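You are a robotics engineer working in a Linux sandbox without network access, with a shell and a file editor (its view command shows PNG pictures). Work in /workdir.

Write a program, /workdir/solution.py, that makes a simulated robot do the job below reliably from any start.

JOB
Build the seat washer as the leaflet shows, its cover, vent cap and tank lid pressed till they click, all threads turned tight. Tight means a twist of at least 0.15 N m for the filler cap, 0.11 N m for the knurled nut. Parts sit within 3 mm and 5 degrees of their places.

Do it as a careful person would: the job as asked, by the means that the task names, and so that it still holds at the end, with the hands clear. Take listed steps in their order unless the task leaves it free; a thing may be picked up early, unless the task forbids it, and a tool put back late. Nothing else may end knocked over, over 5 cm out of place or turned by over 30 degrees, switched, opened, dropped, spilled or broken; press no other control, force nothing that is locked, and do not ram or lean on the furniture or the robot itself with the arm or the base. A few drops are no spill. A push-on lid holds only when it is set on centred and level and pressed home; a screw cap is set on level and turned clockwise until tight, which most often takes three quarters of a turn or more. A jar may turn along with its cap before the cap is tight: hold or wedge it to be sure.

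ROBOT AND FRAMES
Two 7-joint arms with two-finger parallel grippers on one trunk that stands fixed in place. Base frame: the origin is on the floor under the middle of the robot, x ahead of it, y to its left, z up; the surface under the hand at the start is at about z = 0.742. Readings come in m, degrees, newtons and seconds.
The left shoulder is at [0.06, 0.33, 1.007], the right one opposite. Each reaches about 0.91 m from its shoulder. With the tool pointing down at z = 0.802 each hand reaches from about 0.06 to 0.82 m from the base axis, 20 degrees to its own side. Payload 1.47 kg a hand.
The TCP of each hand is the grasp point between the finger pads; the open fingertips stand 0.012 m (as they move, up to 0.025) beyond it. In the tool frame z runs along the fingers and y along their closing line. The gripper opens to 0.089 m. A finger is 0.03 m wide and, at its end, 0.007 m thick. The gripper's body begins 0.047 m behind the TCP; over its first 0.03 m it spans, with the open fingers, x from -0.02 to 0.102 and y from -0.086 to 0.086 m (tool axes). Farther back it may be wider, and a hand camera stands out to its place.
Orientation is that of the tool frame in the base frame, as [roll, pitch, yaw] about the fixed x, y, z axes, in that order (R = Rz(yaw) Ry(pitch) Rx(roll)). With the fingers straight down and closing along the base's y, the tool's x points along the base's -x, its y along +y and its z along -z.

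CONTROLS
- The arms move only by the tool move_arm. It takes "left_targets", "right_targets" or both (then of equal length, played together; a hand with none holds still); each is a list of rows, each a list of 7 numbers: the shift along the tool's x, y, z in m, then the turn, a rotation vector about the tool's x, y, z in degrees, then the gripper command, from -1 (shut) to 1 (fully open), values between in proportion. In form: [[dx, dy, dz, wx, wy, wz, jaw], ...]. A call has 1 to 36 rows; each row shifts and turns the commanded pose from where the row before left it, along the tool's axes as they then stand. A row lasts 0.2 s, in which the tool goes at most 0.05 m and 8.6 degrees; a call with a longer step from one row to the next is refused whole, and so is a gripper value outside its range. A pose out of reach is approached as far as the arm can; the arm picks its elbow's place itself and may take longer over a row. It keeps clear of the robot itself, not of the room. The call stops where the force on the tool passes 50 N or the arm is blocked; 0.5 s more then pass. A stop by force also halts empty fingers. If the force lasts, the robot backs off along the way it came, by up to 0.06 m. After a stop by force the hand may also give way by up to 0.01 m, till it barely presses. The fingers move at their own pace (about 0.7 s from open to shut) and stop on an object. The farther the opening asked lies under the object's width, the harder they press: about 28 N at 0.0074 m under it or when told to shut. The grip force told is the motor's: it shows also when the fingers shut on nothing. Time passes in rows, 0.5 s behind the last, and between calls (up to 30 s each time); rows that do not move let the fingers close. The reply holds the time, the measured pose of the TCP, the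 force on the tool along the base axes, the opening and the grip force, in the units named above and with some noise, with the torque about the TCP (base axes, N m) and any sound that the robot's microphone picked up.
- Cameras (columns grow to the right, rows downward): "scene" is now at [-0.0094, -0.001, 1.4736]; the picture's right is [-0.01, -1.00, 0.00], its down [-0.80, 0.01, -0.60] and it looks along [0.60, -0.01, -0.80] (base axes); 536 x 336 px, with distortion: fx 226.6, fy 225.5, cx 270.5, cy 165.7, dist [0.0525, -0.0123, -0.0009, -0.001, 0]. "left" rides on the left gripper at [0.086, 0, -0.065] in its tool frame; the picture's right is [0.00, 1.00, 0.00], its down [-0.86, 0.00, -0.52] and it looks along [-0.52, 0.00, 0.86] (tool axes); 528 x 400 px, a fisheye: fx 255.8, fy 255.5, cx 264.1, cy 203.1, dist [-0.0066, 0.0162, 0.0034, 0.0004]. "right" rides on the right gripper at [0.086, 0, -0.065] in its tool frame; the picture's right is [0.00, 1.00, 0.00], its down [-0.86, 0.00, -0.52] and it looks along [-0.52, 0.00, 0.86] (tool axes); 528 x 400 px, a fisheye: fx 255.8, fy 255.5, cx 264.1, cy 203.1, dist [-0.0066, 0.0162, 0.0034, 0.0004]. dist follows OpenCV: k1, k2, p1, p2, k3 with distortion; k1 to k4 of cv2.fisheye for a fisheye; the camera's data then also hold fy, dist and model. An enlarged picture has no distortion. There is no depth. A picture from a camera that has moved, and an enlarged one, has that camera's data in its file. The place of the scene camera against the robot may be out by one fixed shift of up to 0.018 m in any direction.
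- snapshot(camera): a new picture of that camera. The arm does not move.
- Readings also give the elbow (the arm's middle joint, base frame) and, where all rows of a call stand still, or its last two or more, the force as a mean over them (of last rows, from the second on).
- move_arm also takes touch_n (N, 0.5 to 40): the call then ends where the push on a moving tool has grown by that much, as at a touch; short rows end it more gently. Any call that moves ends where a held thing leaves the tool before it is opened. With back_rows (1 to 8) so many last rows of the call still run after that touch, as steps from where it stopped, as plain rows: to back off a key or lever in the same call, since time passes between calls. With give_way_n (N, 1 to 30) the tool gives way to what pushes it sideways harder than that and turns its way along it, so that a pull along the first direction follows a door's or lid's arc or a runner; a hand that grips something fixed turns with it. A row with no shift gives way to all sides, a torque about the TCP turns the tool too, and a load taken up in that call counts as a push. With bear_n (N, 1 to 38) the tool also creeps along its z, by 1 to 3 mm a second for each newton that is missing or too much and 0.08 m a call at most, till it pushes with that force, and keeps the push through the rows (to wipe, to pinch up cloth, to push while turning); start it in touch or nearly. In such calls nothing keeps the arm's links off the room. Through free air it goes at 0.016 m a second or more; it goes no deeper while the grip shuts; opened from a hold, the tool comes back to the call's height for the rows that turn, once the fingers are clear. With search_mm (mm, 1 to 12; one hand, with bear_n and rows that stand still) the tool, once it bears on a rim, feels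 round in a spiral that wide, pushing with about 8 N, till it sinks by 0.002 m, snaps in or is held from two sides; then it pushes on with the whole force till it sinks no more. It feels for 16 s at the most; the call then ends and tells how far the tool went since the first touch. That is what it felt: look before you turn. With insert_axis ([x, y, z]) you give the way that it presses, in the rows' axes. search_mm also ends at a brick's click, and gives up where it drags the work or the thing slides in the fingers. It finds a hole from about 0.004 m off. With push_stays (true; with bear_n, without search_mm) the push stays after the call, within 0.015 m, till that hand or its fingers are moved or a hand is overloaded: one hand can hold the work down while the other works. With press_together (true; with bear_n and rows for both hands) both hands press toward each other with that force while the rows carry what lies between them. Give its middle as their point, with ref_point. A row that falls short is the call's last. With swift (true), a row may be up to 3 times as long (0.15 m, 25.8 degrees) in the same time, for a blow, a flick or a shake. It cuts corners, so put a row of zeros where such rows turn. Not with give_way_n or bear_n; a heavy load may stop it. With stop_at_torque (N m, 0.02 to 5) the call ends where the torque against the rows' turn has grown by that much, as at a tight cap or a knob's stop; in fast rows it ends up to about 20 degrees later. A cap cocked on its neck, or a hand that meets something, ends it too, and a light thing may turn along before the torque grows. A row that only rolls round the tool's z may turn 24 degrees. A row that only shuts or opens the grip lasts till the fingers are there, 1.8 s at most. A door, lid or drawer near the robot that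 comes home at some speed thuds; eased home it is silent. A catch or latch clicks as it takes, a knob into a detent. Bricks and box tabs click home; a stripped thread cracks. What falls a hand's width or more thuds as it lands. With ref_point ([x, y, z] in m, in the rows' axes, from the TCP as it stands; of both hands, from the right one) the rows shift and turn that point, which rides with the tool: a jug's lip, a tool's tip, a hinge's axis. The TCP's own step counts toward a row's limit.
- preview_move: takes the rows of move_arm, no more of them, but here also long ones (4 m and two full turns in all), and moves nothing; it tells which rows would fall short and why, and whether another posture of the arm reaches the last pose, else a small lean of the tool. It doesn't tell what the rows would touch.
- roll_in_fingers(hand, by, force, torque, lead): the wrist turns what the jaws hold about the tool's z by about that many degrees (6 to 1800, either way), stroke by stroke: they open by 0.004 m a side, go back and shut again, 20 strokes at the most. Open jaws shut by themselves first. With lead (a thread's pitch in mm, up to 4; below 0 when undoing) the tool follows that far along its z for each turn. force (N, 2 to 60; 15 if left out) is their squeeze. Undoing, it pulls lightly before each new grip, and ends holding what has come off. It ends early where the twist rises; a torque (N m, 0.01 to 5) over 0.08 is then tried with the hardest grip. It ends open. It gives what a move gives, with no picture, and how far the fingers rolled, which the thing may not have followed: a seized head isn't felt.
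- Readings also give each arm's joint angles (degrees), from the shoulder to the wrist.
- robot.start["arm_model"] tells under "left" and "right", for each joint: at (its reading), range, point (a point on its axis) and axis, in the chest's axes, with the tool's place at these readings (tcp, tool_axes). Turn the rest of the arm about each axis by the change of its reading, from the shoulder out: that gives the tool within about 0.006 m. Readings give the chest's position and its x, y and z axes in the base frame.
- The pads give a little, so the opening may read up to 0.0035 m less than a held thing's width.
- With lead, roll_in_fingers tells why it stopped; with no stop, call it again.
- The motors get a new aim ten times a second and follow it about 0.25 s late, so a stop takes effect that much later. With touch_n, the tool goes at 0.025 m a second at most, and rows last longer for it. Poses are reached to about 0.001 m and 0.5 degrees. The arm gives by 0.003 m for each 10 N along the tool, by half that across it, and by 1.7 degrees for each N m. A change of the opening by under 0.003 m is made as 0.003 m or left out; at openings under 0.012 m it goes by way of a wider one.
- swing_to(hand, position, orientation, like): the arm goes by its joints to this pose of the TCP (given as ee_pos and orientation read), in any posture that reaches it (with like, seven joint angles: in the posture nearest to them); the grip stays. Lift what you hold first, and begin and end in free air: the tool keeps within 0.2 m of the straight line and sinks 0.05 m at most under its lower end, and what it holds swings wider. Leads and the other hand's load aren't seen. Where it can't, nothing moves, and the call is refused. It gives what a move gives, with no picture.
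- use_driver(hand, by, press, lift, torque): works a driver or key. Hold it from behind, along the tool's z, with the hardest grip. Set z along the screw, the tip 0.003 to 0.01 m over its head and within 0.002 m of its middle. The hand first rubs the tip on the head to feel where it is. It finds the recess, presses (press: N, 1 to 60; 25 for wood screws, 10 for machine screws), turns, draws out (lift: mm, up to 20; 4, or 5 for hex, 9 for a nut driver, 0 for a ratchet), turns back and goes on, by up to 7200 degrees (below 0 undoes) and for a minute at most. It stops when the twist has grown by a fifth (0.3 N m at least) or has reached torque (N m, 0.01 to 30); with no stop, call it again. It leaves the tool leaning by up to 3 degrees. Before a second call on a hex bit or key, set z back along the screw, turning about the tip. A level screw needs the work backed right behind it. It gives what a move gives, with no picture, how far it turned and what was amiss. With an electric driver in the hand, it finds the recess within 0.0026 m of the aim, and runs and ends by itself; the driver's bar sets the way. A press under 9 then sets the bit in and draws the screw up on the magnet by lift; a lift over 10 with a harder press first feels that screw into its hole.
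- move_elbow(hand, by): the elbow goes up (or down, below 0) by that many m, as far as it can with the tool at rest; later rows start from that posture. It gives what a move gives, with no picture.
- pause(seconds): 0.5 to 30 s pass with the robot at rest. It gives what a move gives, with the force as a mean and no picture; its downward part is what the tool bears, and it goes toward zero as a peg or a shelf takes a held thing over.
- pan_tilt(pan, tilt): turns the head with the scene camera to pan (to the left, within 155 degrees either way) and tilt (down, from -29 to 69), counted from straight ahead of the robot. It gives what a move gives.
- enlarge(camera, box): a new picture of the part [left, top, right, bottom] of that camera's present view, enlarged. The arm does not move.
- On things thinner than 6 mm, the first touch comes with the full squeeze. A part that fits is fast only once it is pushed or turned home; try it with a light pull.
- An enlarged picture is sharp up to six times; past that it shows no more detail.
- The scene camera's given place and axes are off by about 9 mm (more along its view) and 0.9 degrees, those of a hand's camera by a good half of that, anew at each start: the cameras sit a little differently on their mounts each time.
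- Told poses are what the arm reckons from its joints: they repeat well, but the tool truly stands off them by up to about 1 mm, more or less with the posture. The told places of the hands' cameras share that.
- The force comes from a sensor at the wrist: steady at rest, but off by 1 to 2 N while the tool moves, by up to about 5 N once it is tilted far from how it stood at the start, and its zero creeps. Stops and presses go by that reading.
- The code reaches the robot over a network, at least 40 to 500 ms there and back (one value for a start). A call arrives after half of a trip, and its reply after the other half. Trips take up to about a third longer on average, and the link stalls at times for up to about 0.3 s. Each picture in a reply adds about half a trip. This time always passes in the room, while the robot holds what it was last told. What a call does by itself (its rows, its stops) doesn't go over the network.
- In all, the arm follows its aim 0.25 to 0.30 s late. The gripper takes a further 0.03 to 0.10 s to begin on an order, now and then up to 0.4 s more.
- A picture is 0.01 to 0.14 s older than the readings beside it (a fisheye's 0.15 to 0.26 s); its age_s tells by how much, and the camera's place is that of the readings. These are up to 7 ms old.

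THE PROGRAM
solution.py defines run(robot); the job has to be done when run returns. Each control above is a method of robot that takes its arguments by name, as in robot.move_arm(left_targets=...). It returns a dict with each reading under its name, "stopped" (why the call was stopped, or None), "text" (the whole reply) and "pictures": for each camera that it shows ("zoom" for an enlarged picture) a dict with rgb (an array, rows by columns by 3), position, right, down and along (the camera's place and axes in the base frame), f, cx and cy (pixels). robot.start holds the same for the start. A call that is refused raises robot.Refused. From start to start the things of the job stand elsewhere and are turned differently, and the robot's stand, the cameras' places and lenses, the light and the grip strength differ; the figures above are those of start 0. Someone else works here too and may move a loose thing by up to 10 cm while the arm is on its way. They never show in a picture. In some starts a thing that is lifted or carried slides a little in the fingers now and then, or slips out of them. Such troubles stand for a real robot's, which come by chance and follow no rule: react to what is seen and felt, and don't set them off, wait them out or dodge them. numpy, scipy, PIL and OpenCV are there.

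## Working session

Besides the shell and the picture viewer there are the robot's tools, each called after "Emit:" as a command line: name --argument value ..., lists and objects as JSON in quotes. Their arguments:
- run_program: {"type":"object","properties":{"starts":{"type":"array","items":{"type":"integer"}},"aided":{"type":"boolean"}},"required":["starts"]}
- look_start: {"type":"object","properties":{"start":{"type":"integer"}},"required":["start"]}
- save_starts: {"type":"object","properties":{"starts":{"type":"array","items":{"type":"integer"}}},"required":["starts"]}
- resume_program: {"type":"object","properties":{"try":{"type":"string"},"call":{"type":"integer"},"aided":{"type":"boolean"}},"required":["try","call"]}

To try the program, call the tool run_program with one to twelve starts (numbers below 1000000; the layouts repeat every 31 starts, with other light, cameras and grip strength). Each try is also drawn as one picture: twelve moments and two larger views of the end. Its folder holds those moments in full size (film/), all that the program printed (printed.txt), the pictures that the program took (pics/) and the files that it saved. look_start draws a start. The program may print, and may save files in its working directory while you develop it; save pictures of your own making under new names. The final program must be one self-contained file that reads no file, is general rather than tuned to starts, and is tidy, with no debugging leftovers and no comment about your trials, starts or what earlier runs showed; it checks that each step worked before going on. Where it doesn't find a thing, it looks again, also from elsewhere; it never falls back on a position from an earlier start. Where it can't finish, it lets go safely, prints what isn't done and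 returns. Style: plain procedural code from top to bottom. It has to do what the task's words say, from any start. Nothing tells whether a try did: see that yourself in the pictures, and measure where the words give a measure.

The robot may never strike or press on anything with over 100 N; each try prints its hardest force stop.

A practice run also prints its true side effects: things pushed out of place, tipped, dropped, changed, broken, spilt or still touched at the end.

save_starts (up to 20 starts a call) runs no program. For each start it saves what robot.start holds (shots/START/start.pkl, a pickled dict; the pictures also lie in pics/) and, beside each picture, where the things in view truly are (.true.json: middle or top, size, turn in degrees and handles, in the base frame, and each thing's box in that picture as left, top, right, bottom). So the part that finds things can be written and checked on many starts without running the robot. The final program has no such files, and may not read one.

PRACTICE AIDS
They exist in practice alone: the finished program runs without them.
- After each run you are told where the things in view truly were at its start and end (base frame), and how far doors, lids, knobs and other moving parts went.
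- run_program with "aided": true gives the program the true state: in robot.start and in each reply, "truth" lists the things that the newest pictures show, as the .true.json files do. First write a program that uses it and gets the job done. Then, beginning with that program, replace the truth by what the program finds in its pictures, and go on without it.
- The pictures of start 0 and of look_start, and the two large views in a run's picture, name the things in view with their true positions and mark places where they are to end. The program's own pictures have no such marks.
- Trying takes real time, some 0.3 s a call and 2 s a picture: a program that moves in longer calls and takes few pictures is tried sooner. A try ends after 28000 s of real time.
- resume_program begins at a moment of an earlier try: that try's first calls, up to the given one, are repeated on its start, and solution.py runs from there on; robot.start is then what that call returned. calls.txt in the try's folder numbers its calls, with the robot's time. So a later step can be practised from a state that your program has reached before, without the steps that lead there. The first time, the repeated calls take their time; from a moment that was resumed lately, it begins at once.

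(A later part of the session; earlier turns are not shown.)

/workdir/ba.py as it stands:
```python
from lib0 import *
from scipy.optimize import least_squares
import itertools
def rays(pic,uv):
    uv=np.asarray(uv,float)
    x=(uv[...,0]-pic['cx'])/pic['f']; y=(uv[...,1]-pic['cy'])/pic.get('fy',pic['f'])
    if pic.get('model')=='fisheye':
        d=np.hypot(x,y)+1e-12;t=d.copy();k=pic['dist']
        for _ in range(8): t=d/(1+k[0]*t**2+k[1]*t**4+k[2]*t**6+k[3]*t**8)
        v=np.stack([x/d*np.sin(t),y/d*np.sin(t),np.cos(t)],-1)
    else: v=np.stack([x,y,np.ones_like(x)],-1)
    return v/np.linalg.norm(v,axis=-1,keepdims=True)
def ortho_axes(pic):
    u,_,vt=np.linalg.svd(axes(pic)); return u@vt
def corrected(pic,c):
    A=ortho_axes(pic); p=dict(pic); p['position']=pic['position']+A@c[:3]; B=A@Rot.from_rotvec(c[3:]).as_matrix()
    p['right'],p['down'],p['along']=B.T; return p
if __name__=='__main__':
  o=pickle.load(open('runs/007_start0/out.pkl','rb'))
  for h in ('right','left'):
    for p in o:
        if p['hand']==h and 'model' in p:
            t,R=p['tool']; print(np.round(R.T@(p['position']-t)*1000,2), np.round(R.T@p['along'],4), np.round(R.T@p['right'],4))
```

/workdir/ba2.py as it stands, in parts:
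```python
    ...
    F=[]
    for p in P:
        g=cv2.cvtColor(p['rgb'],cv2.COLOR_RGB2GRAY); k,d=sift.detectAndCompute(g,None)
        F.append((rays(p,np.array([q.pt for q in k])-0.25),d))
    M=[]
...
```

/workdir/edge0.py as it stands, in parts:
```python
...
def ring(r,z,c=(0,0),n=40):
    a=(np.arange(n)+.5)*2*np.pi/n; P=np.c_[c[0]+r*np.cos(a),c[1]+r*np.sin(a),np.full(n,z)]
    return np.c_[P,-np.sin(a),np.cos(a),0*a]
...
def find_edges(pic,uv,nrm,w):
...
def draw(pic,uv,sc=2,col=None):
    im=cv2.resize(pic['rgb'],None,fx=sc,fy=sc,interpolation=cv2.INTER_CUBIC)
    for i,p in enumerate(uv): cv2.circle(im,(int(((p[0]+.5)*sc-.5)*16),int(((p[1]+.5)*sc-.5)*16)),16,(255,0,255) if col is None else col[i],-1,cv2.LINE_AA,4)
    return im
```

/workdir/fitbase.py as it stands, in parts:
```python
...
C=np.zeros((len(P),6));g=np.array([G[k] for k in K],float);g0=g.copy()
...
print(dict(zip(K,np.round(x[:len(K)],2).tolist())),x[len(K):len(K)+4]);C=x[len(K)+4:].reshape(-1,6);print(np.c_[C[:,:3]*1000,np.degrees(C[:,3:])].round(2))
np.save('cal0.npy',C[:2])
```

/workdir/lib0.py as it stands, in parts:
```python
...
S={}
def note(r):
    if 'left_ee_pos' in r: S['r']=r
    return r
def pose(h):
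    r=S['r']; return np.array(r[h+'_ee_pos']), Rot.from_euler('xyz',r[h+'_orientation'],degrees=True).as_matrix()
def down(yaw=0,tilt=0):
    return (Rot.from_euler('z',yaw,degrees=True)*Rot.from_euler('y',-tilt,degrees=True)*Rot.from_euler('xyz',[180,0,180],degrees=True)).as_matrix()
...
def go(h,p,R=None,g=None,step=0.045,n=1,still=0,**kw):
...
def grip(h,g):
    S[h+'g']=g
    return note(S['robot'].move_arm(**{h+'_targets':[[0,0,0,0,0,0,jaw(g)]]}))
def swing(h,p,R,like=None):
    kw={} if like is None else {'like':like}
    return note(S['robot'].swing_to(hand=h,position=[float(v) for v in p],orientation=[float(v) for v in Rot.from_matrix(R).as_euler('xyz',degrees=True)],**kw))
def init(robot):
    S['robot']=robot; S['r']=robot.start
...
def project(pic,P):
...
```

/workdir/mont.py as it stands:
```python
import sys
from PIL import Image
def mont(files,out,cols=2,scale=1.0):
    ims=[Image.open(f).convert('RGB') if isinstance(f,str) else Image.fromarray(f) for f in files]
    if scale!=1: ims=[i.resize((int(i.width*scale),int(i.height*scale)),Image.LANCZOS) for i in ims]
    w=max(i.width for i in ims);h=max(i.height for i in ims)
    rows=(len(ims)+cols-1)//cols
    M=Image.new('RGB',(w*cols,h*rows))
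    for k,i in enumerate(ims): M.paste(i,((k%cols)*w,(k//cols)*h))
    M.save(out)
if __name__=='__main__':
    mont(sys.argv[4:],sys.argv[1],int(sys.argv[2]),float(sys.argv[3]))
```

```bash
cd /workdir; cat runs/008_start0/printed.txt | grep -v -e '^right' -e '^chest' -e '^head' | cut -c1-260; python3 - <<'E'
import pickle,numpy as np
from mont import mont
o=pickle.load(open('runs/008_start0/out.pkl','rb'))
mont([v['rgb'][::-1,::-1] for v in o[:3]]+[o[i]['rgb'] for i in (3,4,6)],'v.png',3,1)
E
```

```text
 22.8 [0.45, 0.45, 0.8504] [-180.0, 0.0, -90.3] 0.0888 [-0.1, 0.1, -0.1] None
[ 0.086  -0.0002 -0.0647]
 25.8 [0.45, 0.45, 0.8504] [-180.0, 0.0, -90.3] 0.0501 [-0.1, 0.1, -0.1] None
[ 0.086  -0.0002 -0.0647]
 28.7 [0.45, 0.45, 0.8504] [-180.0, 0.0, -90.3] 0.0199 [0.0, 0.1, -0.1] None
[ 0.086  -0.0002 -0.0647]
 34.2 [0.3704, 0.0999, 0.7755] [-179.7, -0.3, -89.8] 0.0888 [0.2, 0.3, -0.2] None
touch 36.8 [0.3704, 0.1001, 0.7537] [179.9, -0.1, -89.8] 0.0888 [0.1, 0.3, 0.4] stopped in row 9 (left hand): the force on the tool changed by as much as was asked; the commanded pose now lies on the row's line, as far along as the tool got
2.6]
left joints allow a turn about the tool's z of: [170.0, -210.0]
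stopped in row 9 (left hand): the force on the tool changed by as much as was asked; the commanded pose now lies on the row's line, as far along as the tool got
 38.0 [0.3703, 0.1, 0.7538] [179.8, -0.2, -89.8] 0.0888 [0.2, 0.4, -0.1] None
up10 39.4 [0.3702, 0.0996, 0.7638] [179.8, -0.2, -89.8] 0.0888 [0.1, 0.1, -0.3] None
 40.9 [0.3698, 0.1, 0.7748] [-179.7, 0.3, -90.4] 0.0501 [0.1, 0.3, -0.4] None
touch 42.8 [0.3701, 0.0998, 0.7645] [179.9, 0.3, -89.9] 0.0501 [-0.5, 0.3, 0.8] stopped in row 5 (left hand): the force on the tool changed by as much as was asked; the commanded pose now lies on the row's line, as far along as the tool got
2.6]
left joints allow a turn about the tool's z of: [170.0, -210.0]
stopped in row 5 (left hand): the force on the tool changed by as much as was asked; the commanded pose now lies on the row's line, as far along as the tool got
 44.0 [0.3703, 0.0999, 0.7645] [179.8, 0.3, -89.9] 0.0501 [-0.4, 0.2, 0.4] None
up10 45.4 [0.3694, 0.1005, 0.7744] [179.8, 0.3, -89.9] 0.0501 [0.2, -0.2, -0.1] None
 46.9 [0.3704, 0.0993, 0.7744] [-179.7, -0.2, -89.9] 0.0199 [0.2, 0.5, -0.2] None
touch 48.6 [0.3706, 0.0998, 0.767] [-179.7, -0.2, -89.9] 0.0199 [0.1, 0.2, 0.6] stopped in row 5 (left hand): the force on the tool changed by as much as was asked; the commanded pose now lies on the row's line, as far along as the tool got
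2.6]
left joints allow a turn about the tool's z of: [170.0, -210.0]
stopped in row 5 (left hand): the force on the tool changed by as much as was asked; the commanded pose now lies on the row's line, as far along as the tool got
 49.9 [0.3705, 0.0998, 0.767] [-179.7, -0.2, -89.9] 0.0199 [0.3, 0.0, 0.4] None
up10 51.4 [0.3701, 0.0997, 0.7763] [-179.7, -0.2, -89.9] 0.0199 [0.0, 0.2, -0.2] None
```

View /workdir/v.png

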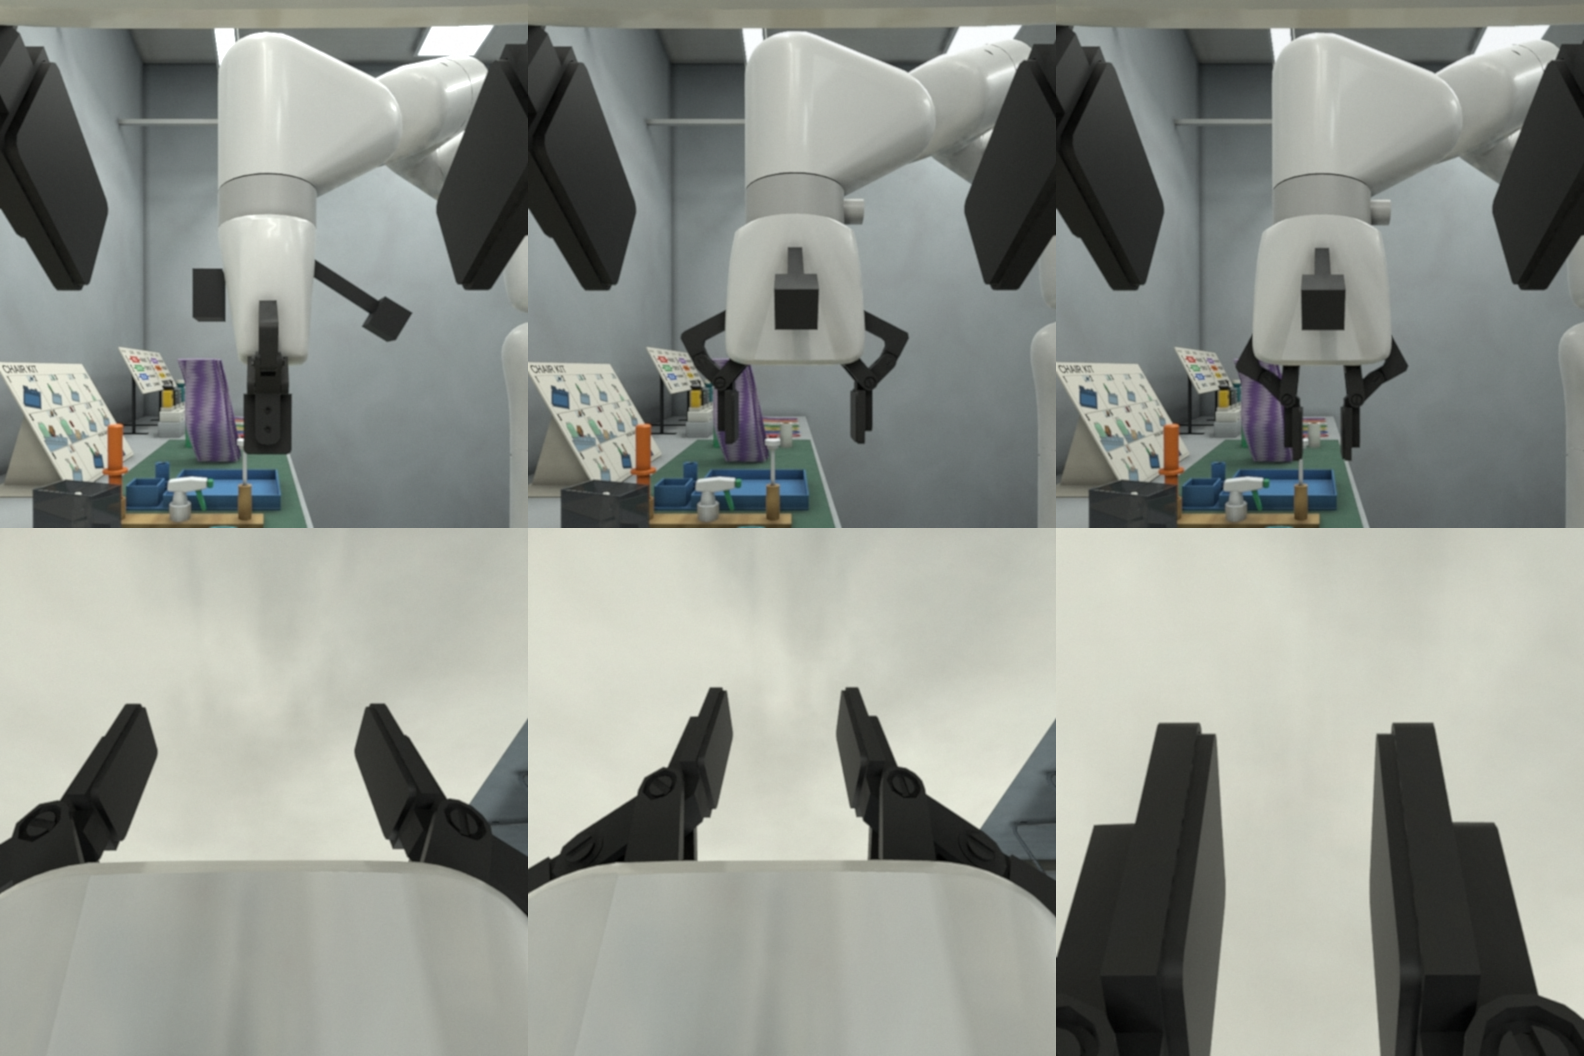

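```bash
cd /workdir
python3 - <<'E'
import pickle,numpy as np
from scipy.spatial.transform import Rotation as Rot
np.set_printoptions(precision=4,suppress=True,linewidth=150)
for h in ('left','right'):
  L=[]
  for s in range(16):
    d=pickle.load(open(f'/workdir/shots/{s}/start.pkl','rb'));m=d['arm_model'][h];p=d['pictures'][h]
    R=np.array(m['tool_axes']).T;C=np.array(d['chest axes']).T;R=C@R
    L.append(np.r_[R.T@(p['position']-d[h+'_ee_pos']),R.T@p['along'],R.T@p['right'],p['f'],p['cx'],p['cy']])
  L=np.array(L);print(L.mean(0),L.std(0))
E
cat > fitparts.py <<'E'
from edge0 import *
from mont import mont
o=pickle.load(open('runs/006_start0/out.pkl','rb'));cal=np.load('cal0.npy')[0]
# rings (r,z,side): side 0 all, 1 near half, -1 far half
M={'seal':((0.382,-0.011),[(13,8.5,0),(6.5,8.5,0),(13,0,1),(5.5,7.5,-1)]),
'boot':((0.453,0.106),[(21.6,36,0),(18.8,36,0),(21.6,0,1)]),
'impeller':((0.462,0.031),[(23.5,12,0),(12,12,0),(8,12,0),(3.6,12,0),(23.5,0,1)]),
'nut':((0.415,0.21),[(10.8,13,0),(3.5,13,0),(10.8,0,1)]),
'strainer':((0.7,0.02),[(15,23,0),(12.3,23,0),(15.5,14,1),(11,0,1),(11,23,0),(10,23,0),(8,23,0),(7,23,0),(5.3,23,0),(4.3,23,0),(2.7,23,0),(1.6,23,0)]),
'motor':((0.463,-0.093),[(17,54,0),(18,0,1),(18,4,1),(6,56,0),(2.6,81,0)]),
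'cover':((0.458,-0.165),[(26,104,0),(23,104,0),(29,97,1),(29,0,1),(20,94,-1),(15,94,0),(10,94,0)]),
'foam':((0.396,-0.238),[(21,18,0),(22,0,1),(22,17,1)]),
'float':((0.462,-0.286),[(15,18,0),(6.3,18,0),(15,0,1),(5.3,17,-1)]),
'vent':((0.385,-0.335),[(28,22,0),(29,0,1),(20.7,22,0),(18.7,22,0),(15.4,22,0),(13.4,22,0),(10,22,0),(8,22,0),(4.7,22,0),(2.7,22,0)]),
'clean':((0.648,0.149),[(15,114,0),(12,114,0),(15,98,1)]),
'waste':((0.664,-0.361),[(4,92,0),(7,74,1)])}
ims=[]
for n,(xy,rings) in M.items():
    p=corrected(o[n],cal);g=np.array([r[:2] for r in rings],float);g0=g.copy();xy=np.array(xy)
    def pts(xy,g):
        E=[];d=p['position'][:2]-xy;d/=np.linalg.norm(d)
        for (r,z),s in zip(g,rings):
            e=ring(1,z,n=48);k=(e[:,:2]@np.array([-1,0])*s[2]>0.45)|(s[2]==0);e[:,:2]*=r;E.append(e[k])
        E=np.vstack(E);return E[:,:3]/1000+[*xy,0.742],E[:,3:]
    def meas(xy,w):
        W,T=pts(xy,g);uv=project(p,W);t=project(p,W+T*1e-4)-uv;t/=np.linalg.norm(t,axis=1,keepdims=True);nn=t[:,::-1]*[1,-1];d,s=find_edges(p,uv,nn,w);return uv+nn*d[:,None],nn,s,d
    R=0.016 if n=='vent' else 0.003
    best=max(((np.minimum(meas(xy+[a,b],3)[2],12).mean(),a,b) for a in np.arange(-R,R,R/12) for b in np.arange(-R,R,R/12)));xy=xy+best[1:]
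    for w in(6,5,4,3,3,3):
        uv,nn,s,d=meas(xy,w)
        def res(x):
            gg=x[2:].reshape(-1,2);return np.r_[((project(p,pts(x[:2]/1000,gg)[0])-uv)*nn).sum(1)*(s>1.5),(gg-g0).ravel()*0.3,(gg[0,1]-g0[0,1])*100]
        x=least_squares(res,np.r_[xy*1000,g.ravel()],loss='soft_l1',f_scale=0.7).x;xy=x[:2]/1000;g=x[2:].reshape(-1,2)
    print(n,xy,np.round(g,1).tolist(),np.median(abs(d)).round(2))
    ims.append(draw(p,project(p,pts(xy,g)[0]),1)[::-1,::-1])
mont(ims,'v.png',4,0.75)
E
python3 fitparts.py
```

```text
[  0.0864   0.0002  -0.0646  -0.5174  -0.0001   0.8558  -0.0001   1.       0.     255.8    264.1    203.1   ] [0.0004 0.0005 0.0002 0.0006 0.0009 0.0004 0.0007 0.     0.001  0.     0.     0.    ]
[  0.0862   0.      -0.0641  -0.5173   0.       0.8558  -0.0001   1.      -0.0001 255.8    264.1    203.1   ] [0.0006 0.0004 0.0003 0.0006 0.001  0.0004 0.0008 0.     0.0011 0.     0.     0.    ]
seal [ 0.3832 -0.0105] [[12.9, 8.5], [6.7, 8.6], [12.8, 0.8], [5.9, 7.7]] 0.14
boot [0.4542 0.1058] [[21.1, 36.0], [19.0, 36.1], [20.0, -1.4]] 0.16
impeller [0.4637 0.031 ] [[23.4, 12.0], [11.8, 11.4], [8.0, 12.0], [3.4, 11.6], [22.9, -1.2]] 0.12
nut [0.4168 0.2101] [[10.8, 13.0], [3.4, 12.4], [10.7, -0.2]] 0.5
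strainer [0.7012 0.0184] [[14.8, 23.0], [12.3, 23.0], [15.4, 14.9], [10.1, -1.0], [10.9, 23.0], [9.7, 23.1], [8.1, 23.0], [7.0, 23.1], [5.4, 23.0], [4.3, 23.1], [2.7, 23.1], [1.6, 23.1]] 0.07
motor [ 0.4627 -0.0933] [[17.4, 54.0], [17.3, -3.1], [17.3, 4.2], [6.0, 56.1], [2.8, 81.0]] 0.42
cover [ 0.4589 -0.1661] [[25.8, 104.0], [22.3, 102.9], [28.6, 96.7], [28.5, 1.1], [18.5, 95.9], [15.5, 94.0], [9.9, 93.4]] 0.24
foam [ 0.3969 -0.2386] [[20.6, 18.0], [21.4, -0.8], [21.8, 16.6]] 0.33
float [ 0.4624 -0.2867] [[14.9, 18.0], [6.1, 18.4], [14.1, -0.9], [5.2, 17.0]] 0.18
vent [ 0.3828 -0.3439] [[28.2, 22.0], [29.5, -0.5], [21.0, 21.9], [18.8, 21.9], [15.8, 21.9], [13.6, 21.9], [10.5, 21.9], [8.3, 21.9], [5.2, 21.9], [3.0, 21.9]] 0.05
clean [0.6484 0.1477] [[15.8, 114.0], [11.7, 112.9], [15.9, 96.7]] 0.07
waste [ 0.6594 -0.3623] [[4.4, 92.0], [8.6, 78.7]] 0.18
```

View /workdir/v.png

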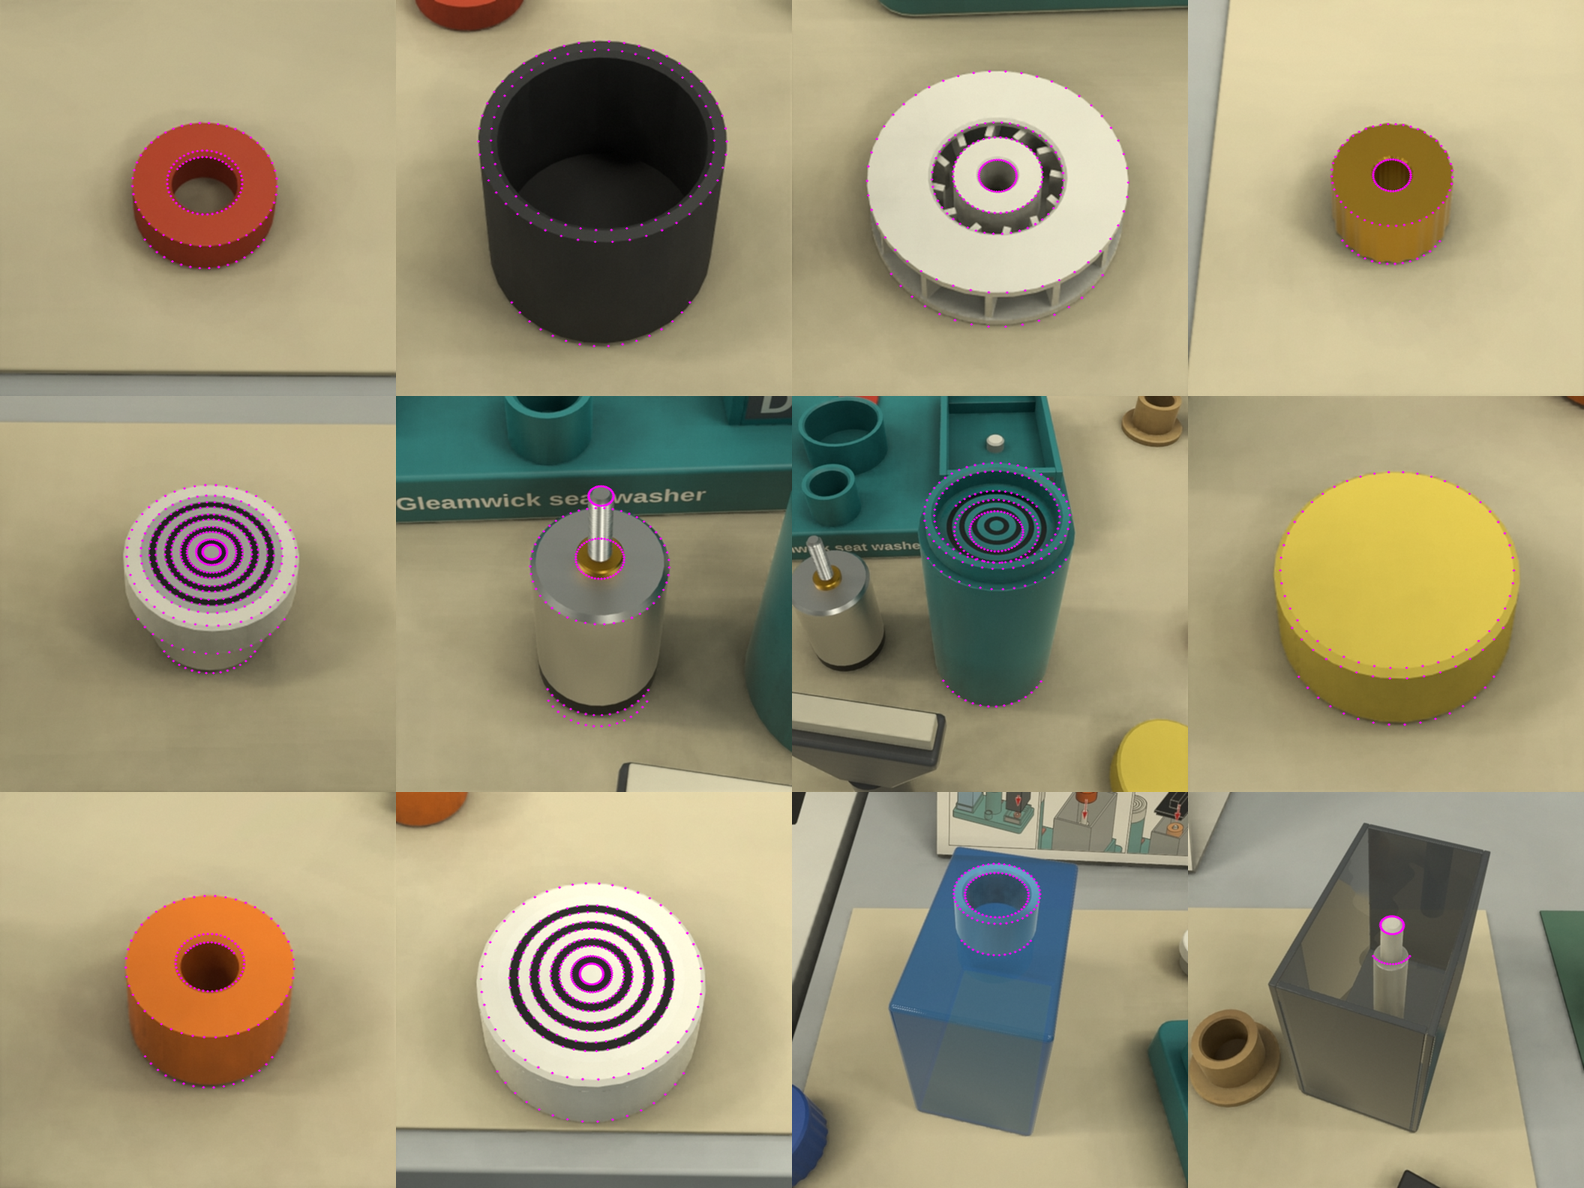

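```bash
cd /workdir
python3 - <<'E'
s=open('fitbase.py').read()
s=s.replace("G=dict(","""for p in P:
    t,R=p['tool'];p['position']=t+R@np.array([.0863,0,-.0644]);p['along']=R@np.array([-.5173,0,.8558]);p['right']=R[:,1];p['down']=np.cross(p['along'],p['right'])
G=dict(""").replace("np.save('cal0.npy',C[:2])","")
open('fitbase2.py','w').write(s)
E
python3 fitbase2.py | tail -18
```

```text
{'px': 94.11, 'pix': 30.12, 'piy': 47.03, 'pw': 3.83, 'pz': 48.0, 'dz': 22.5, 'wri': 22.05, 'wro': 25.14, 'wz': 47.8, 'wy': -0.01, 'hri': 10.47, 'hro': 14.12, 'hz': 44.97, 'hy': -52.05, 'sx': 14.2, 'sy': 13.51, 'syc': 55.66, 'sz': 24.97, 'spr': 5.33, 'spz': 30.1, 'ly': 37.37, 'lz': 32.2} [ 0.586  -0.0741  0.7404 -1.518 ]
[[ 3.    0.38  0.27 -0.53 -0.34 -0.43]
 [ 2.    3.5  -6.6   0.38  0.41  0.17]
 [-0.25 -0.65 -0.    0.04 -0.02  0.03]
 [-0.25 -0.1   0.19 -0.01  0.03  0.04]
 [ 0.27 -0.18 -0.1   0.01  0.01 -0.03]
 [ 0.27 -0.04 -0.22 -0.01  0.01 -0.02]
 [ 0.22 -0.02 -0.14 -0.01  0.01 -0.03]
 [-0.05  0.27 -0.05 -0.    0.01 -0.02]
 [-0.1   0.15  0.01  0.   -0.03 -0.  ]
 [ 0.04  0.34  0.39 -0.01 -0.02  0.05]
 [-0.43 -0.08  0.32 -0.01 -0.05  0.06]
 [-0.47  0.27 -0.54 -0.02 -0.04  0.04]
 [-0.22 -0.41  0.83  0.03 -0.01  0.  ]
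 [ 0.24  0.   -0.08 -0.    0.06 -0.02]
 [ 0.39  0.19 -0.21 -0.01  0.09 -0.02]
 [-0.95  0.41  0.38 -0.   -0.04 -0.01]
 [-2.31 -0.64 -0.48  0.02 -0.03 -0.04]]
```

```bash
cd /workdir
cat > e.py <<'E'
def sh(h,tag=''):
    r=S['r']; print(tag,r['clock'],r[h+'_ee_pos'],r[h+'_orientation'],r[h+'_joint angles'],r['stopped'])
def enl(h,box,tag):
    r=S['robot'].enlarge(camera=h,box=box); pic=r['pictures']['zoom']; pic['tool']=pose(h); pic['hand']=h; pic['gap']=S['r'][h+'_finger_gap']; pic['tag']=tag; pic['truth']=r.get('truth'); return pic
CAM=np.array([.0863,0,-.0644])
def run(robot):
    init(robot); out=[]
    R=down(180,-14)
    for h,s in(('left',1),('right',-1)):
        swing(h,[0.38,0.5*s,1.05],R,like=[-30,-10,0,100,0,60,0]); sh(h)
    for h,s,views in(('left',1,[(0.46,0.26),(0.69,0.26)]),('right',-1,[(0.46,-0.33),(0.46,-0.03),(0.69,-0.03),(0.69,-0.33)])):
        for i,(x,y) in enumerate(views):
            go(h,np.array([x,y,1.10])-R@CAM,R,still=3); sh(h)
            out.append(enl(h,[114,0,414,300],'survey'))
            if i==0:
                out.append(enl(h,[124,190,404,400],'finger'))
                grip(h,0.02); note(robot.pause(seconds=0.5))
                out.append(enl(h,[199,180,329,310],'finger'))
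                S[h+'g']=0.0888
        b=robot.start['truth'][0]['centre']
        if b[0]<0.6:
            for yaw in(60,140,220,300):
                go(h,[b[0]-0.05,b[1]+0.05*s,0.95],down(yaw),still=4) if yaw!=60 else (go(h,[b[0]-0.05,b[1]+0.05*s,1.0],down(150)),go(h,[b[0]-0.05,b[1]+0.05*s,0.95],down(yaw),still=4))
                note(robot.pause(seconds=0.5)); sh(h)
                out.append(enl(h,[114,0,414,300],'roll'))
            out.append(enl(h,[124,190,404,400],'finger'))
            go(h,[b[0]-0.05,b[1]+0.05*s,1.0],down(200))
        go(h,[0.38,0.5*s,1.05],R)
    pickle.dump(out,open('out.pkl','wb'))
E
cat lib0.py e.py > solution.py
```

```text
(no output)
```

Emit:
run_program --starts '[0,1,2,10]' --aided true

```text
start 0: the program ran to its end; ended at 95 s after 54 calls; force stops 0; side effects: none; picture: runs/009_start0/film.png
truly, at the start (base frame, m): washer base middle [0.586, -0.073, 0.766], turned -87.0 degrees; tank seal middle [0.382, -0.011, 0.746], turned -57.0 degrees; tank seal middle [0.521, 0.136, 0.746], turned -7.0 degrees; clean tank middle [0.648, 0.149, 0.799], turned 78.0 degrees; strainer middle [0.7, 0.02, 0.753], turned -45.0 degrees; waste tank middle [0.664, -0.361, 0.79], turned 71.0 degrees; float middle [0.462, -0.286, 0.751], turned -85.0 degrees; motor boot middle [0.453, 0.106, 0.76], turned 82.0 degrees; motor middle [0.463, -0.093, 0.782], turned 117.0 degrees; impeller middle [0.462, 0.031, 0.748], turned 106.0 degrees; foam filter middle [0.396, -0.238, 0.751], turned -7.0 degrees; brush nozzle middle [0.39, -0.122, 0.786], turned 82.0 degrees; filler cap middle [0.594, 0.249, 0.754], turned -25.0 degrees; tank lid middle [0.54, -0.373, 0.756], turned -117.0 degrees; knurled nut middle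 [0.415, 0.21, 0.748], turned 31.0 degrees; motor cover middle [0.458, -0.165, 0.794], turned -95.0 degrees
truly, at the end (base frame, m): washer base middle [0.586, -0.073, 0.766], turned -87.0 degrees; tank seal middle [0.382, -0.011, 0.746], turned -57.0 degrees; tank seal middle [0.521, 0.136, 0.746], turned -7.0 degrees; clean tank middle [0.648, 0.149, 0.799], turned 78.0 degrees; strainer middle [0.7, 0.02, 0.753], turned -45.0 degrees; waste tank middle [0.664, -0.361, 0.79], turned 71.0 degrees; float middle [0.462, -0.286, 0.751], turned -85.0 degrees; motor boot middle [0.453, 0.106, 0.76], turned 82.0 degrees; motor middle [0.463, -0.093, 0.782], turned 117.0 degrees; impeller middle [0.462, 0.031, 0.748], turned 106.0 degrees; foam filter middle [0.396, -0.238, 0.751], turned -7.0 degrees; brush nozzle middle [0.39, -0.122, 0.786], turned 82.0 degrees; filler cap middle [0.594, 0.249, 0.754], turned -25.0 degrees; tank lid middle [0.54, -0.373, 0.756], turned -117.0 degrees; knurled nut middle [0.415, 0.21, 0.748], turned 31.0 degrees; motor cover middle [0.458, -0.165, 0.794], turned -95.0 degrees
 3.9 [0.38, 0.4999, 1.0502] [180.0, -14.1, 0.0] [-31.9, -32.9, -0.3, 136.8, 8.1, 64.3, -34.9] None
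 7.1 [0.38, -0.5006, 1.0503] [-179.9, -14.0, 0.0] [-32.2, -32.7, -0.2, 136.7, 8.2, 64.4, -35.1] None
 9.7 [0.3921, 0.2596, 1.0157] [-180.0, -14.1, -0.1] [-19.4, -43.9, 26.6, 145.9, 19.9, 61.6, -4.8] None
 16.1 [0.6221, 0.2611, 1.0158] [179.9, -13.7, 0.1] [-30.2, 9.0, 40.3, 104.5, -9.6, 55.4, 13.7] None
 25.4 [0.535, -0.0237, 0.9493] [179.8, -0.1, -120.1] [-8.0, 41.0, 63.7, 85.1, -36.9, 77.1, -61.7] None
 30.8 [0.5356, -0.0229, 0.9503] [180.0, 0.0, -40.1] [-0.4, 33.3, 49.6, 86.1, -25.9, 72.6, 12.2] None
 36.2 [0.5357, -0.023, 0.9501] [179.9, 0.1, 40.1] [9.2, 28.6, 35.3, 86.8, -17.0, 70.0, 87.1] None
 41.4 [0.5361, -0.0226, 0.9507] [180.0, -0.1, 120.1] [18.8, 26.2, 22.5, 86.8, -10.5, 69.2, 163.1] None
 51.8 [0.3923, -0.3297, 1.0162] [-180.0, -14.0, 0.1] [-23.4, -43.2, 18.7, 147.2, 16.8, 61.2, -14.5] None
 58.5 [0.3922, -0.03, 1.0169] [-180.0, -14.0, 0.0] [-25.2, -31.6, 60.9, 125.0, 22.2, 61.0, 25.5] None
 61.4 [0.622, -0.0304, 1.0169] [179.9, -14.0, -0.1] [-106.3, -35.6, 118.8, 82.2, 27.9, 66.7, 13.1] None
 64.5 [0.6212, -0.3302, 1.0155] [179.9, -14.0, 0.0] [-113.6, -17.0, 106.4, 105.6, 20.8, 56.7, -14.0] None
 71.9 [0.5364, -0.123, 0.9497] [179.6, 0.0, -119.9] [-89.9, -43.4, 93.6, 103.9, 44.8, 77.8, 112.9] None
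 77.1 [0.5366, -0.1226, 0.9495] [179.7, 0.0, -40.3] [-93.5, -29.0, 105.5, 105.4, 29.9, 69.3, 42.9] None
 82.4 [0.5363, -0.1234, 0.9496] [179.9, -0.1, 40.1] [-101.7, -19.1, 118.7, 107.0, 18.5, 64.6, -29.8] None
 87.6 [0.5359, -0.1232, 0.9497] [179.9, 0.1, 119.9] [-111.3, -14.9, 130.4, 107.2, 12.6, 63.5, -105.4] None

start 1: the program ran to its end; ended at 36 s after 24 calls; force stops 0; side effects: none; picture: runs/009_start1/film.png
truly, at the start (base frame, m): washer base middle [0.703, -0.045, 0.766], turned -93.0 degrees; tank seal middle [0.696, -0.26, 0.746], turned -46.0 degrees; tank seal middle [0.673, 0.212, 0.746], turned -150.0 degrees; clean tank middle [0.774, 0.243, 0.799], turned -34.0 degrees; strainer middle [0.492, 0.095, 0.753], turned -175.0 degrees; waste tank middle [0.794, -0.286, 0.79], turned -12.0 degrees; float middle [0.543, -0.001, 0.751], turned 13.0 degrees; motor boot middle [0.6, 0.252, 0.76], turned -29.0 degrees; motor middle [0.522, 0.21, 0.782], turned -3.0 degrees; impeller middle [0.555, 0.132, 0.748], turned 80.0 degrees; foam filter middle [0.461, -0.373, 0.751], turned 125.0 degrees; brush nozzle middle [0.642, -0.233, 0.786], turned -100.0 degrees; filler cap middle [0.743, 0.143, 0.754], turned -9.0 degrees; tank lid middle [0.655, -0.342, 0.756], turned -114.0 degrees; knurled nut middle [0.586, 0.05, 0.748], turned -87.0 degrees; motor cover middle [0.506, -0.13, 0.771], turned -52.0 degrees
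truly, at the end (base frame, m): washer base middle [0.703, -0.045, 0.766], turned -93.0 degrees; tank seal middle [0.696, -0.26, 0.746], turned -46.0 degrees; tank seal middle [0.673, 0.212, 0.746], turned -150.0 degrees; clean tank middle [0.774, 0.243, 0.799], turned -34.0 degrees; strainer middle [0.492, 0.095, 0.753], turned -175.0 degrees; waste tank middle [0.794, -0.286, 0.79], turned -12.0 degrees; float middle [0.543, -0.001, 0.751], turned 13.0 degrees; motor boot middle [0.6, 0.252, 0.76], turned -29.0 degrees; motor middle [0.522, 0.21, 0.782], turned -3.0 degrees; impeller middle [0.555, 0.132, 0.748], turned 80.0 degrees; foam filter middle [0.461, -0.373, 0.751], turned 125.0 degrees; brush nozzle middle [0.642, -0.233, 0.786], turned -100.0 degrees; filler cap middle [0.743, 0.143, 0.754], turned -9.0 degrees; tank lid middle [0.655, -0.342, 0.756], turned -114.0 degrees; knurled nut middle [0.586, 0.05, 0.748], turned -87.0 degrees; motor cover middle [0.506, -0.13, 0.771], turned -52.0 degrees
 3.2 [0.38, 0.4998, 1.0502] [-180.0, -14.1, 0.1] [-32.3, -32.9, 0.0, 136.8, 8.3, 64.3, -35.1] None
 6.4 [0.38, -0.5, 1.0497] [-180.0, -14.0, -0.2] [-32.2, -32.8, 0.0, 136.8, 8.2, 64.3, -34.8] None
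 8.9 [0.3918, 0.2606, 1.0163] [179.9, -13.8, 0.1] [-19.9, -44.1, 26.8, 145.7, 20.2, 62.1, -5.2] None
 15.3 [0.6225, 0.2601, 1.0162] [-179.9, -14.1, 0.0] [-29.2, 8.6, 39.4, 104.8, -9.5, 54.9, 13.7] None
 20.2 [0.3911, -0.3294, 1.017] [-180.0, -13.9, -0.1] [-23.6, -43.5, 18.8, 147.2, 16.8, 61.6, -14.3] None
 26.8 [0.391, -0.0299, 1.0174] [-179.9, -14.1, 0.0] [-24.8, -32.0, 60.5, 125.2, 22.5, 61.0, 25.3] None
 29.7 [0.6221, -0.0298, 1.0168] [-179.8, -14.2, 0.0] [-106.1, -35.5, 118.8, 82.4, 28.1, 66.3, 13.0] None
 32.8 [0.6225, -0.3297, 1.0176] [179.7, -14.0, 0.2] [-114.4, -16.6, 107.5, 105.2, 19.9, 56.8, -13.5] None

start 2: the program ran to its end; ended at 40 s after 24 calls; force stops 0; side effects: none; picture: runs/009_start2/film.png
truly, at the start (base frame, m): washer base middle [0.645, -0.09, 0.766], turned -90.0 degrees; tank seal middle [0.753, -0.149, 0.746], turned -122.0 degrees; tank seal middle [0.507, 0.052, 0.746], turned -47.0 degrees; clean tank middle [0.757, 0.236, 0.799], turned 122.0 degrees; strainer middle [0.443, 0.19, 0.753], turned -23.0 degrees; waste tank middle [0.671, -0.373, 0.79], turned 179.0 degrees; float middle [0.451, -0.39, 0.751], turned -82.0 degrees; motor boot middle [0.59, 0.094, 0.76], turned 91.0 degrees; motor middle [0.552, 0.179, 0.782], turned -123.0 degrees; impeller middle [0.768, -0.014, 0.748], turned 71.0 degrees; foam filter middle [0.512, -0.019, 0.751], turned 7.0 degrees; brush nozzle middle [0.528, -0.121, 0.786], turned -141.0 degrees; filler cap middle [0.7, 0.095, 0.754], turned -113.0 degrees; tank lid middle [0.551, -0.292, 0.756], turned -58.0 degrees; knurled nut middle [0.405, -0.227, 0.748], turned -130.0 degrees; motor cover middle [0.776, -0.292, 0.771], turned 54.0 degrees
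truly, at the end (base frame, m): washer base middle [0.645, -0.09, 0.766], turned -90.0 degrees; tank seal middle [0.753, -0.149, 0.746], turned -122.0 degrees; tank seal middle [0.507, 0.052, 0.746], turned -47.0 degrees; clean tank middle [0.757, 0.236, 0.799], turned 122.0 degrees; strainer middle [0.443, 0.19, 0.753], turned -23.0 degrees; waste tank middle [0.671, -0.373, 0.79], turned 179.0 degrees; float middle [0.451, -0.39, 0.751], turned -82.0 degrees; motor boot middle [0.59, 0.094, 0.76], turned 91.0 degrees; motor middle [0.552, 0.179, 0.782], turned -123.0 degrees; impeller middle [0.768, -0.014, 0.748], turned 71.0 degrees; foam filter middle [0.512, -0.019, 0.751], turned 7.0 degrees; brush nozzle middle [0.528, -0.121, 0.786], turned -141.0 degrees; filler cap middle [0.7, 0.095, 0.754], turned -113.0 degrees; tank lid middle [0.551, -0.292, 0.756], turned -58.0 degrees; knurled nut middle [0.405, -0.227, 0.748], turned -130.0 degrees; motor cover middle [0.776, -0.292, 0.771], turned 54.0 degrees
 3.2 [0.3796, 0.5001, 1.0497] [179.9, -14.0, 0.3] [-32.0, -32.8, -0.3, 136.7, 8.1, 64.4, -34.8] None
 6.4 [0.3798, -0.5004, 1.0504] [-180.0, -14.1, -0.1] [-32.2, -32.9, -0.1, 136.8, 8.2, 64.3, -35.0] None
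 9.1 [0.3913, 0.26, 1.0167] [179.9, -13.9, 0.1] [-19.6, -44.1, 26.6, 145.7, 20.1, 62.1, -4.9] None
 16.3 [0.6227, 0.2594, 1.0174] [180.0, -14.4, -0.2] [-30.7, 8.5, 40.9, 105.0, -9.6, 54.7, 13.7] None
 22.4 [0.3918, -0.3296, 1.0171] [180.0, -14.0, -0.1] [-23.5, -43.3, 18.8, 147.1, 16.8, 61.5, -14.4] None
 29.7 [0.3909, -0.0304, 1.0171] [-179.8, -13.9, 0.2] [-24.3, -31.5, 60.1, 125.3, 22.2, 60.9, 25.3] None
 32.9 [0.6221, -0.031, 1.017] [-180.0, -14.0, 0.0] [-106.3, -35.5, 118.9, 82.3, 27.9, 66.6, 13.0] None
 36.3 [0.6214, -0.3292, 1.0174] [-180.0, -13.9, 0.0] [-113.6, -16.9, 106.5, 105.3, 20.7, 57.0, -13.9] None

start 10: the program ran to its end; ended at 101 s after 54 calls; force stops 0; side effects: none; picture: runs/009_start10/film.png
truly, at the start (base frame, m): washer base middle [0.579, -0.074, 0.766], turned -89.0 degrees; tank seal middle [0.512, 0.181, 0.746], turned -40.0 degrees; tank seal middle [0.58, 0.214, 0.746], turned 66.0 degrees; clean tank middle [0.694, 0.227, 0.799], turned 59.0 degrees; strainer middle [0.519, 0.113, 0.753], turned -164.0 degrees; waste tank middle [0.703, -0.366, 0.79], turned 95.0 degrees; float middle [0.438, -0.23, 0.751], turned -24.0 degrees; motor boot middle [0.434, 0.179, 0.76], turned -20.0 degrees; motor middle [0.702, -0.021, 0.782], turned -161.0 degrees; impeller middle [0.426, 0.047, 0.748], turned -17.0 degrees; foam filter middle [0.711, -0.274, 0.751], turned 90.0 degrees; brush nozzle middle [0.435, -0.295, 0.786], turned -34.0 degrees; filler cap middle [0.634, 0.113, 0.754], turned -147.0 degrees; tank lid middle [0.546, -0.368, 0.756], turned -90.0 degrees; knurled nut middle [0.369, -0.21, 0.748], turned 8.0 degrees; motor cover middle [0.426, -0.095, 0.794], turned -94.0 degrees
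truly, at the end (base frame, m): washer base middle [0.579, -0.074, 0.766], turned -89.0 degrees; tank seal middle [0.512, 0.181, 0.746], turned -40.0 degrees; tank seal middle [0.58, 0.214, 0.746], turned 66.0 degrees; clean tank middle [0.694, 0.227, 0.799], turned 59.0 degrees; strainer middle [0.519, 0.113, 0.753], turned -164.0 degrees; waste tank middle [0.703, -0.366, 0.79], turned 95.0 degrees; float middle [0.438, -0.23, 0.751], turned -24.0 degrees; motor boot middle [0.434, 0.179, 0.76], turned -20.0 degrees; motor middle [0.702, -0.021, 0.782], turned -161.0 degrees; impeller middle [0.426, 0.047, 0.748], turned -17.0 degrees; foam filter middle [0.711, -0.274, 0.751], turned 90.0 degrees; brush nozzle middle [0.435, -0.295, 0.786], turned -34.0 degrees; filler cap middle [0.634, 0.113, 0.754], turned -147.0 degrees; tank lid middle [0.546, -0.368, 0.756], turned -90.0 degrees; knurled nut middle [0.369, -0.21, 0.748], turned 8.0 degrees; motor cover middle [0.426, -0.095, 0.794], turned -94.0 degrees
 3.3 [0.3798, 0.5003, 1.05] [179.8, -14.0, 0.3] [-32.0, -32.7, -0.3, 136.7, 8.2, 64.5, -34.8] None
 6.5 [0.3802, -0.5002, 1.0496] [-179.9, -13.8, -0.1] [-32.1, -32.6, -0.1, 136.6, 8.1, 64.5, -34.9] None
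 9.2 [0.3909, 0.2597, 1.016] [-180.0, -13.9, -0.2] [-19.5, -44.1, 26.6, 145.8, 20.0, 62.0, -5.1] None
 16.3 [0.6224, 0.2611, 1.0169] [179.9, -14.0, 0.3] [-30.3, 8.7, 40.4, 104.7, -9.6, 55.1, 13.9] None
 24.6 [0.528, -0.0258, 0.9511] [-179.9, 0.0, -120.2] [-8.9, 40.4, 65.0, 86.6, -37.1, 76.7, -60.8] None
 30.4 [0.5293, -0.0238, 0.9496] [-179.9, 0.1, -40.0] [-0.9, 32.6, 50.2, 87.6, -25.8, 72.1, 12.9] None
 36.1 [0.5294, -0.0231, 0.9502] [179.9, 0.1, 40.0] [8.3, 27.7, 36.3, 88.4, -17.0, 69.5, 87.5] None
 42.0 [0.5287, -0.0249, 0.9497] [-180.0, 0.2, 120.0] [17.8, 25.2, 24.1, 88.7, -10.8, 68.2, 163.8] None
 52.5 [0.3914, -0.3302, 1.0167] [179.9, -14.3, 0.0] [-23.4, -43.7, 18.7, 147.5, 16.8, 61.1, -14.4] None
 60.1 [0.3916, -0.0295, 1.0169] [-179.9, -14.1, -0.1] [-24.9, -31.7, 60.7, 125.1, 22.3, 60.9, 25.6] None
 63.3 [0.6218, -0.03, 1.0157] [180.0, -13.7, 0.1] [-106.5, -35.7, 119.0, 82.0, 28.1, 66.9, 12.8] None
 66.8 [0.6222, -0.3304, 1.0167] [180.0, -14.2, 0.1] [-113.7, -16.9, 106.4, 105.5, 20.9, 56.6, -14.2] None
 76.6 [0.5286, -0.1226, 0.9493] [180.0, -0.1, -119.7] [-87.4, -43.0, 92.3, 105.9, 44.3, 77.0, 113.0] None
 82.3 [0.5292, -0.1234, 0.9503] [-179.8, -0.1, -40.2] [-90.1, -28.2, 102.9, 107.6, 29.7, 68.3, 42.9] None
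 88.0 [0.5288, -0.1239, 0.9506] [-179.9, 0.0, 40.0] [-99.9, -17.6, 117.6, 108.3, 17.3, 64.5, -28.8] None
 93.8 [0.5288, -0.1239, 0.9492] [-179.9, 0.2, 119.8] [-109.8, -13.5, 129.8, 108.8, 11.4, 63.0, -104.3] None
```

```bash
cd /workdir; ls runs; cat runs/009_start0/printed.txt; python3 - <<'E'
import pickle,numpy as np,glob
from mont import mont
o=pickle.load(open(glob.glob('runs/01*_start1/out.pkl')[0],'rb'))
s=[v['rgb'] for v in o if v['tag']=='survey']
mont([s[i] for i in (1,4,5,0,3,2)],'v.png',3,1)
print([(v['f'],v['cx'],v['cy']) for v in o[:3]])
E
```

```text
002_start1
003_start0
004_start0
005_start0
006_start0
007_start0
008_start0
009_start0
009_start1
009_start10
009_start2
 3.9 [0.38, 0.4999, 1.0502] [180.0, -14.1, 0.0] [-31.9, -32.9, -0.3, 136.8, 8.1, 64.3, -34.9] None
 7.1 [0.38, -0.5006, 1.0503] [-179.9, -14.0, 0.0] [-32.2, -32.7, -0.2, 136.7, 8.2, 64.4, -35.1] None
 9.7 [0.3921, 0.2596, 1.0157] [-180.0, -14.1, -0.1] [-19.4, -43.9, 26.6, 145.9, 19.9, 61.6, -4.8] None
 16.1 [0.6221, 0.2611, 1.0158] [179.9, -13.7, 0.1] [-30.2, 9.0, 40.3, 104.5, -9.6, 55.4, 13.7] None
 25.4 [0.535, -0.0237, 0.9493] [179.8, -0.1, -120.1] [-8.0, 41.0, 63.7, 85.1, -36.9, 77.1, -61.7] None
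 30.8 [0.5356, -0.0229, 0.9503] [180.0, 0.0, -40.1] [-0.4, 33.3, 49.6, 86.1, -25.9, 72.6, 12.2] None
 36.2 [0.5357, -0.023, 0.9501] [179.9, 0.1, 40.1] [9.2, 28.6, 35.3, 86.8, -17.0, 70.0, 87.1] None
 41.4 [0.5361, -0.0226, 0.9507] [180.0, -0.1, 120.1] [18.8, 26.2, 22.5, 86.8, -10.5, 69.2, 163.1] None
 51.8 [0.3923, -0.3297, 1.0162] [-180.0, -14.0, 0.1] [-23.4, -43.2, 18.7, 147.2, 16.8, 61.2, -14.5] None
 58.5 [0.3922, -0.03, 1.0169] [-180.0, -14.0, 0.0] [-25.2, -31.6, 60.9, 125.0, 22.2, 61.0, 25.5] None
 61.4 [0.622, -0.0304, 1.0169] [179.9, -14.0, -0.1] [-106.3, -35.6, 118.8, 82.2, 27.9, 66.7, 13.1] None
 64.5 [0.6212, -0.3302, 1.0155] [179.9, -14.0, 0.0] [-113.6, -17.0, 106.4, 105.6, 20.8, 56.7, -14.0] None
 71.9 [0.5364, -0.123, 0.9497] [179.6, 0.0, -119.9] [-89.9, -43.4, 93.6, 103.9, 44.8, 77.8, 112.9] None
 77.1 [0.5366, -0.1226, 0.9495] [179.7, 0.0, -40.3] [-93.5, -29.0, 105.5, 105.4, 29.9, 69.3, 42.9] None
 82.4 [0.5363, -0.1234, 0.9496] [179.9, -0.1, 40.1] [-101.7, -19.1, 118.7, 107.0, 18.5, 64.6, -29.8] None
 87.6 [0.5359, -0.1232, 0.9497] [179.9, 0.1, 119.9] [-111.3, -14.9, 130.4, 107.2, 12.6, 63.5, -105.4] NoneTraceback (most recent call last):
  File "<stdin>", line 3, in <module>
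IndexError: list index out of range
```

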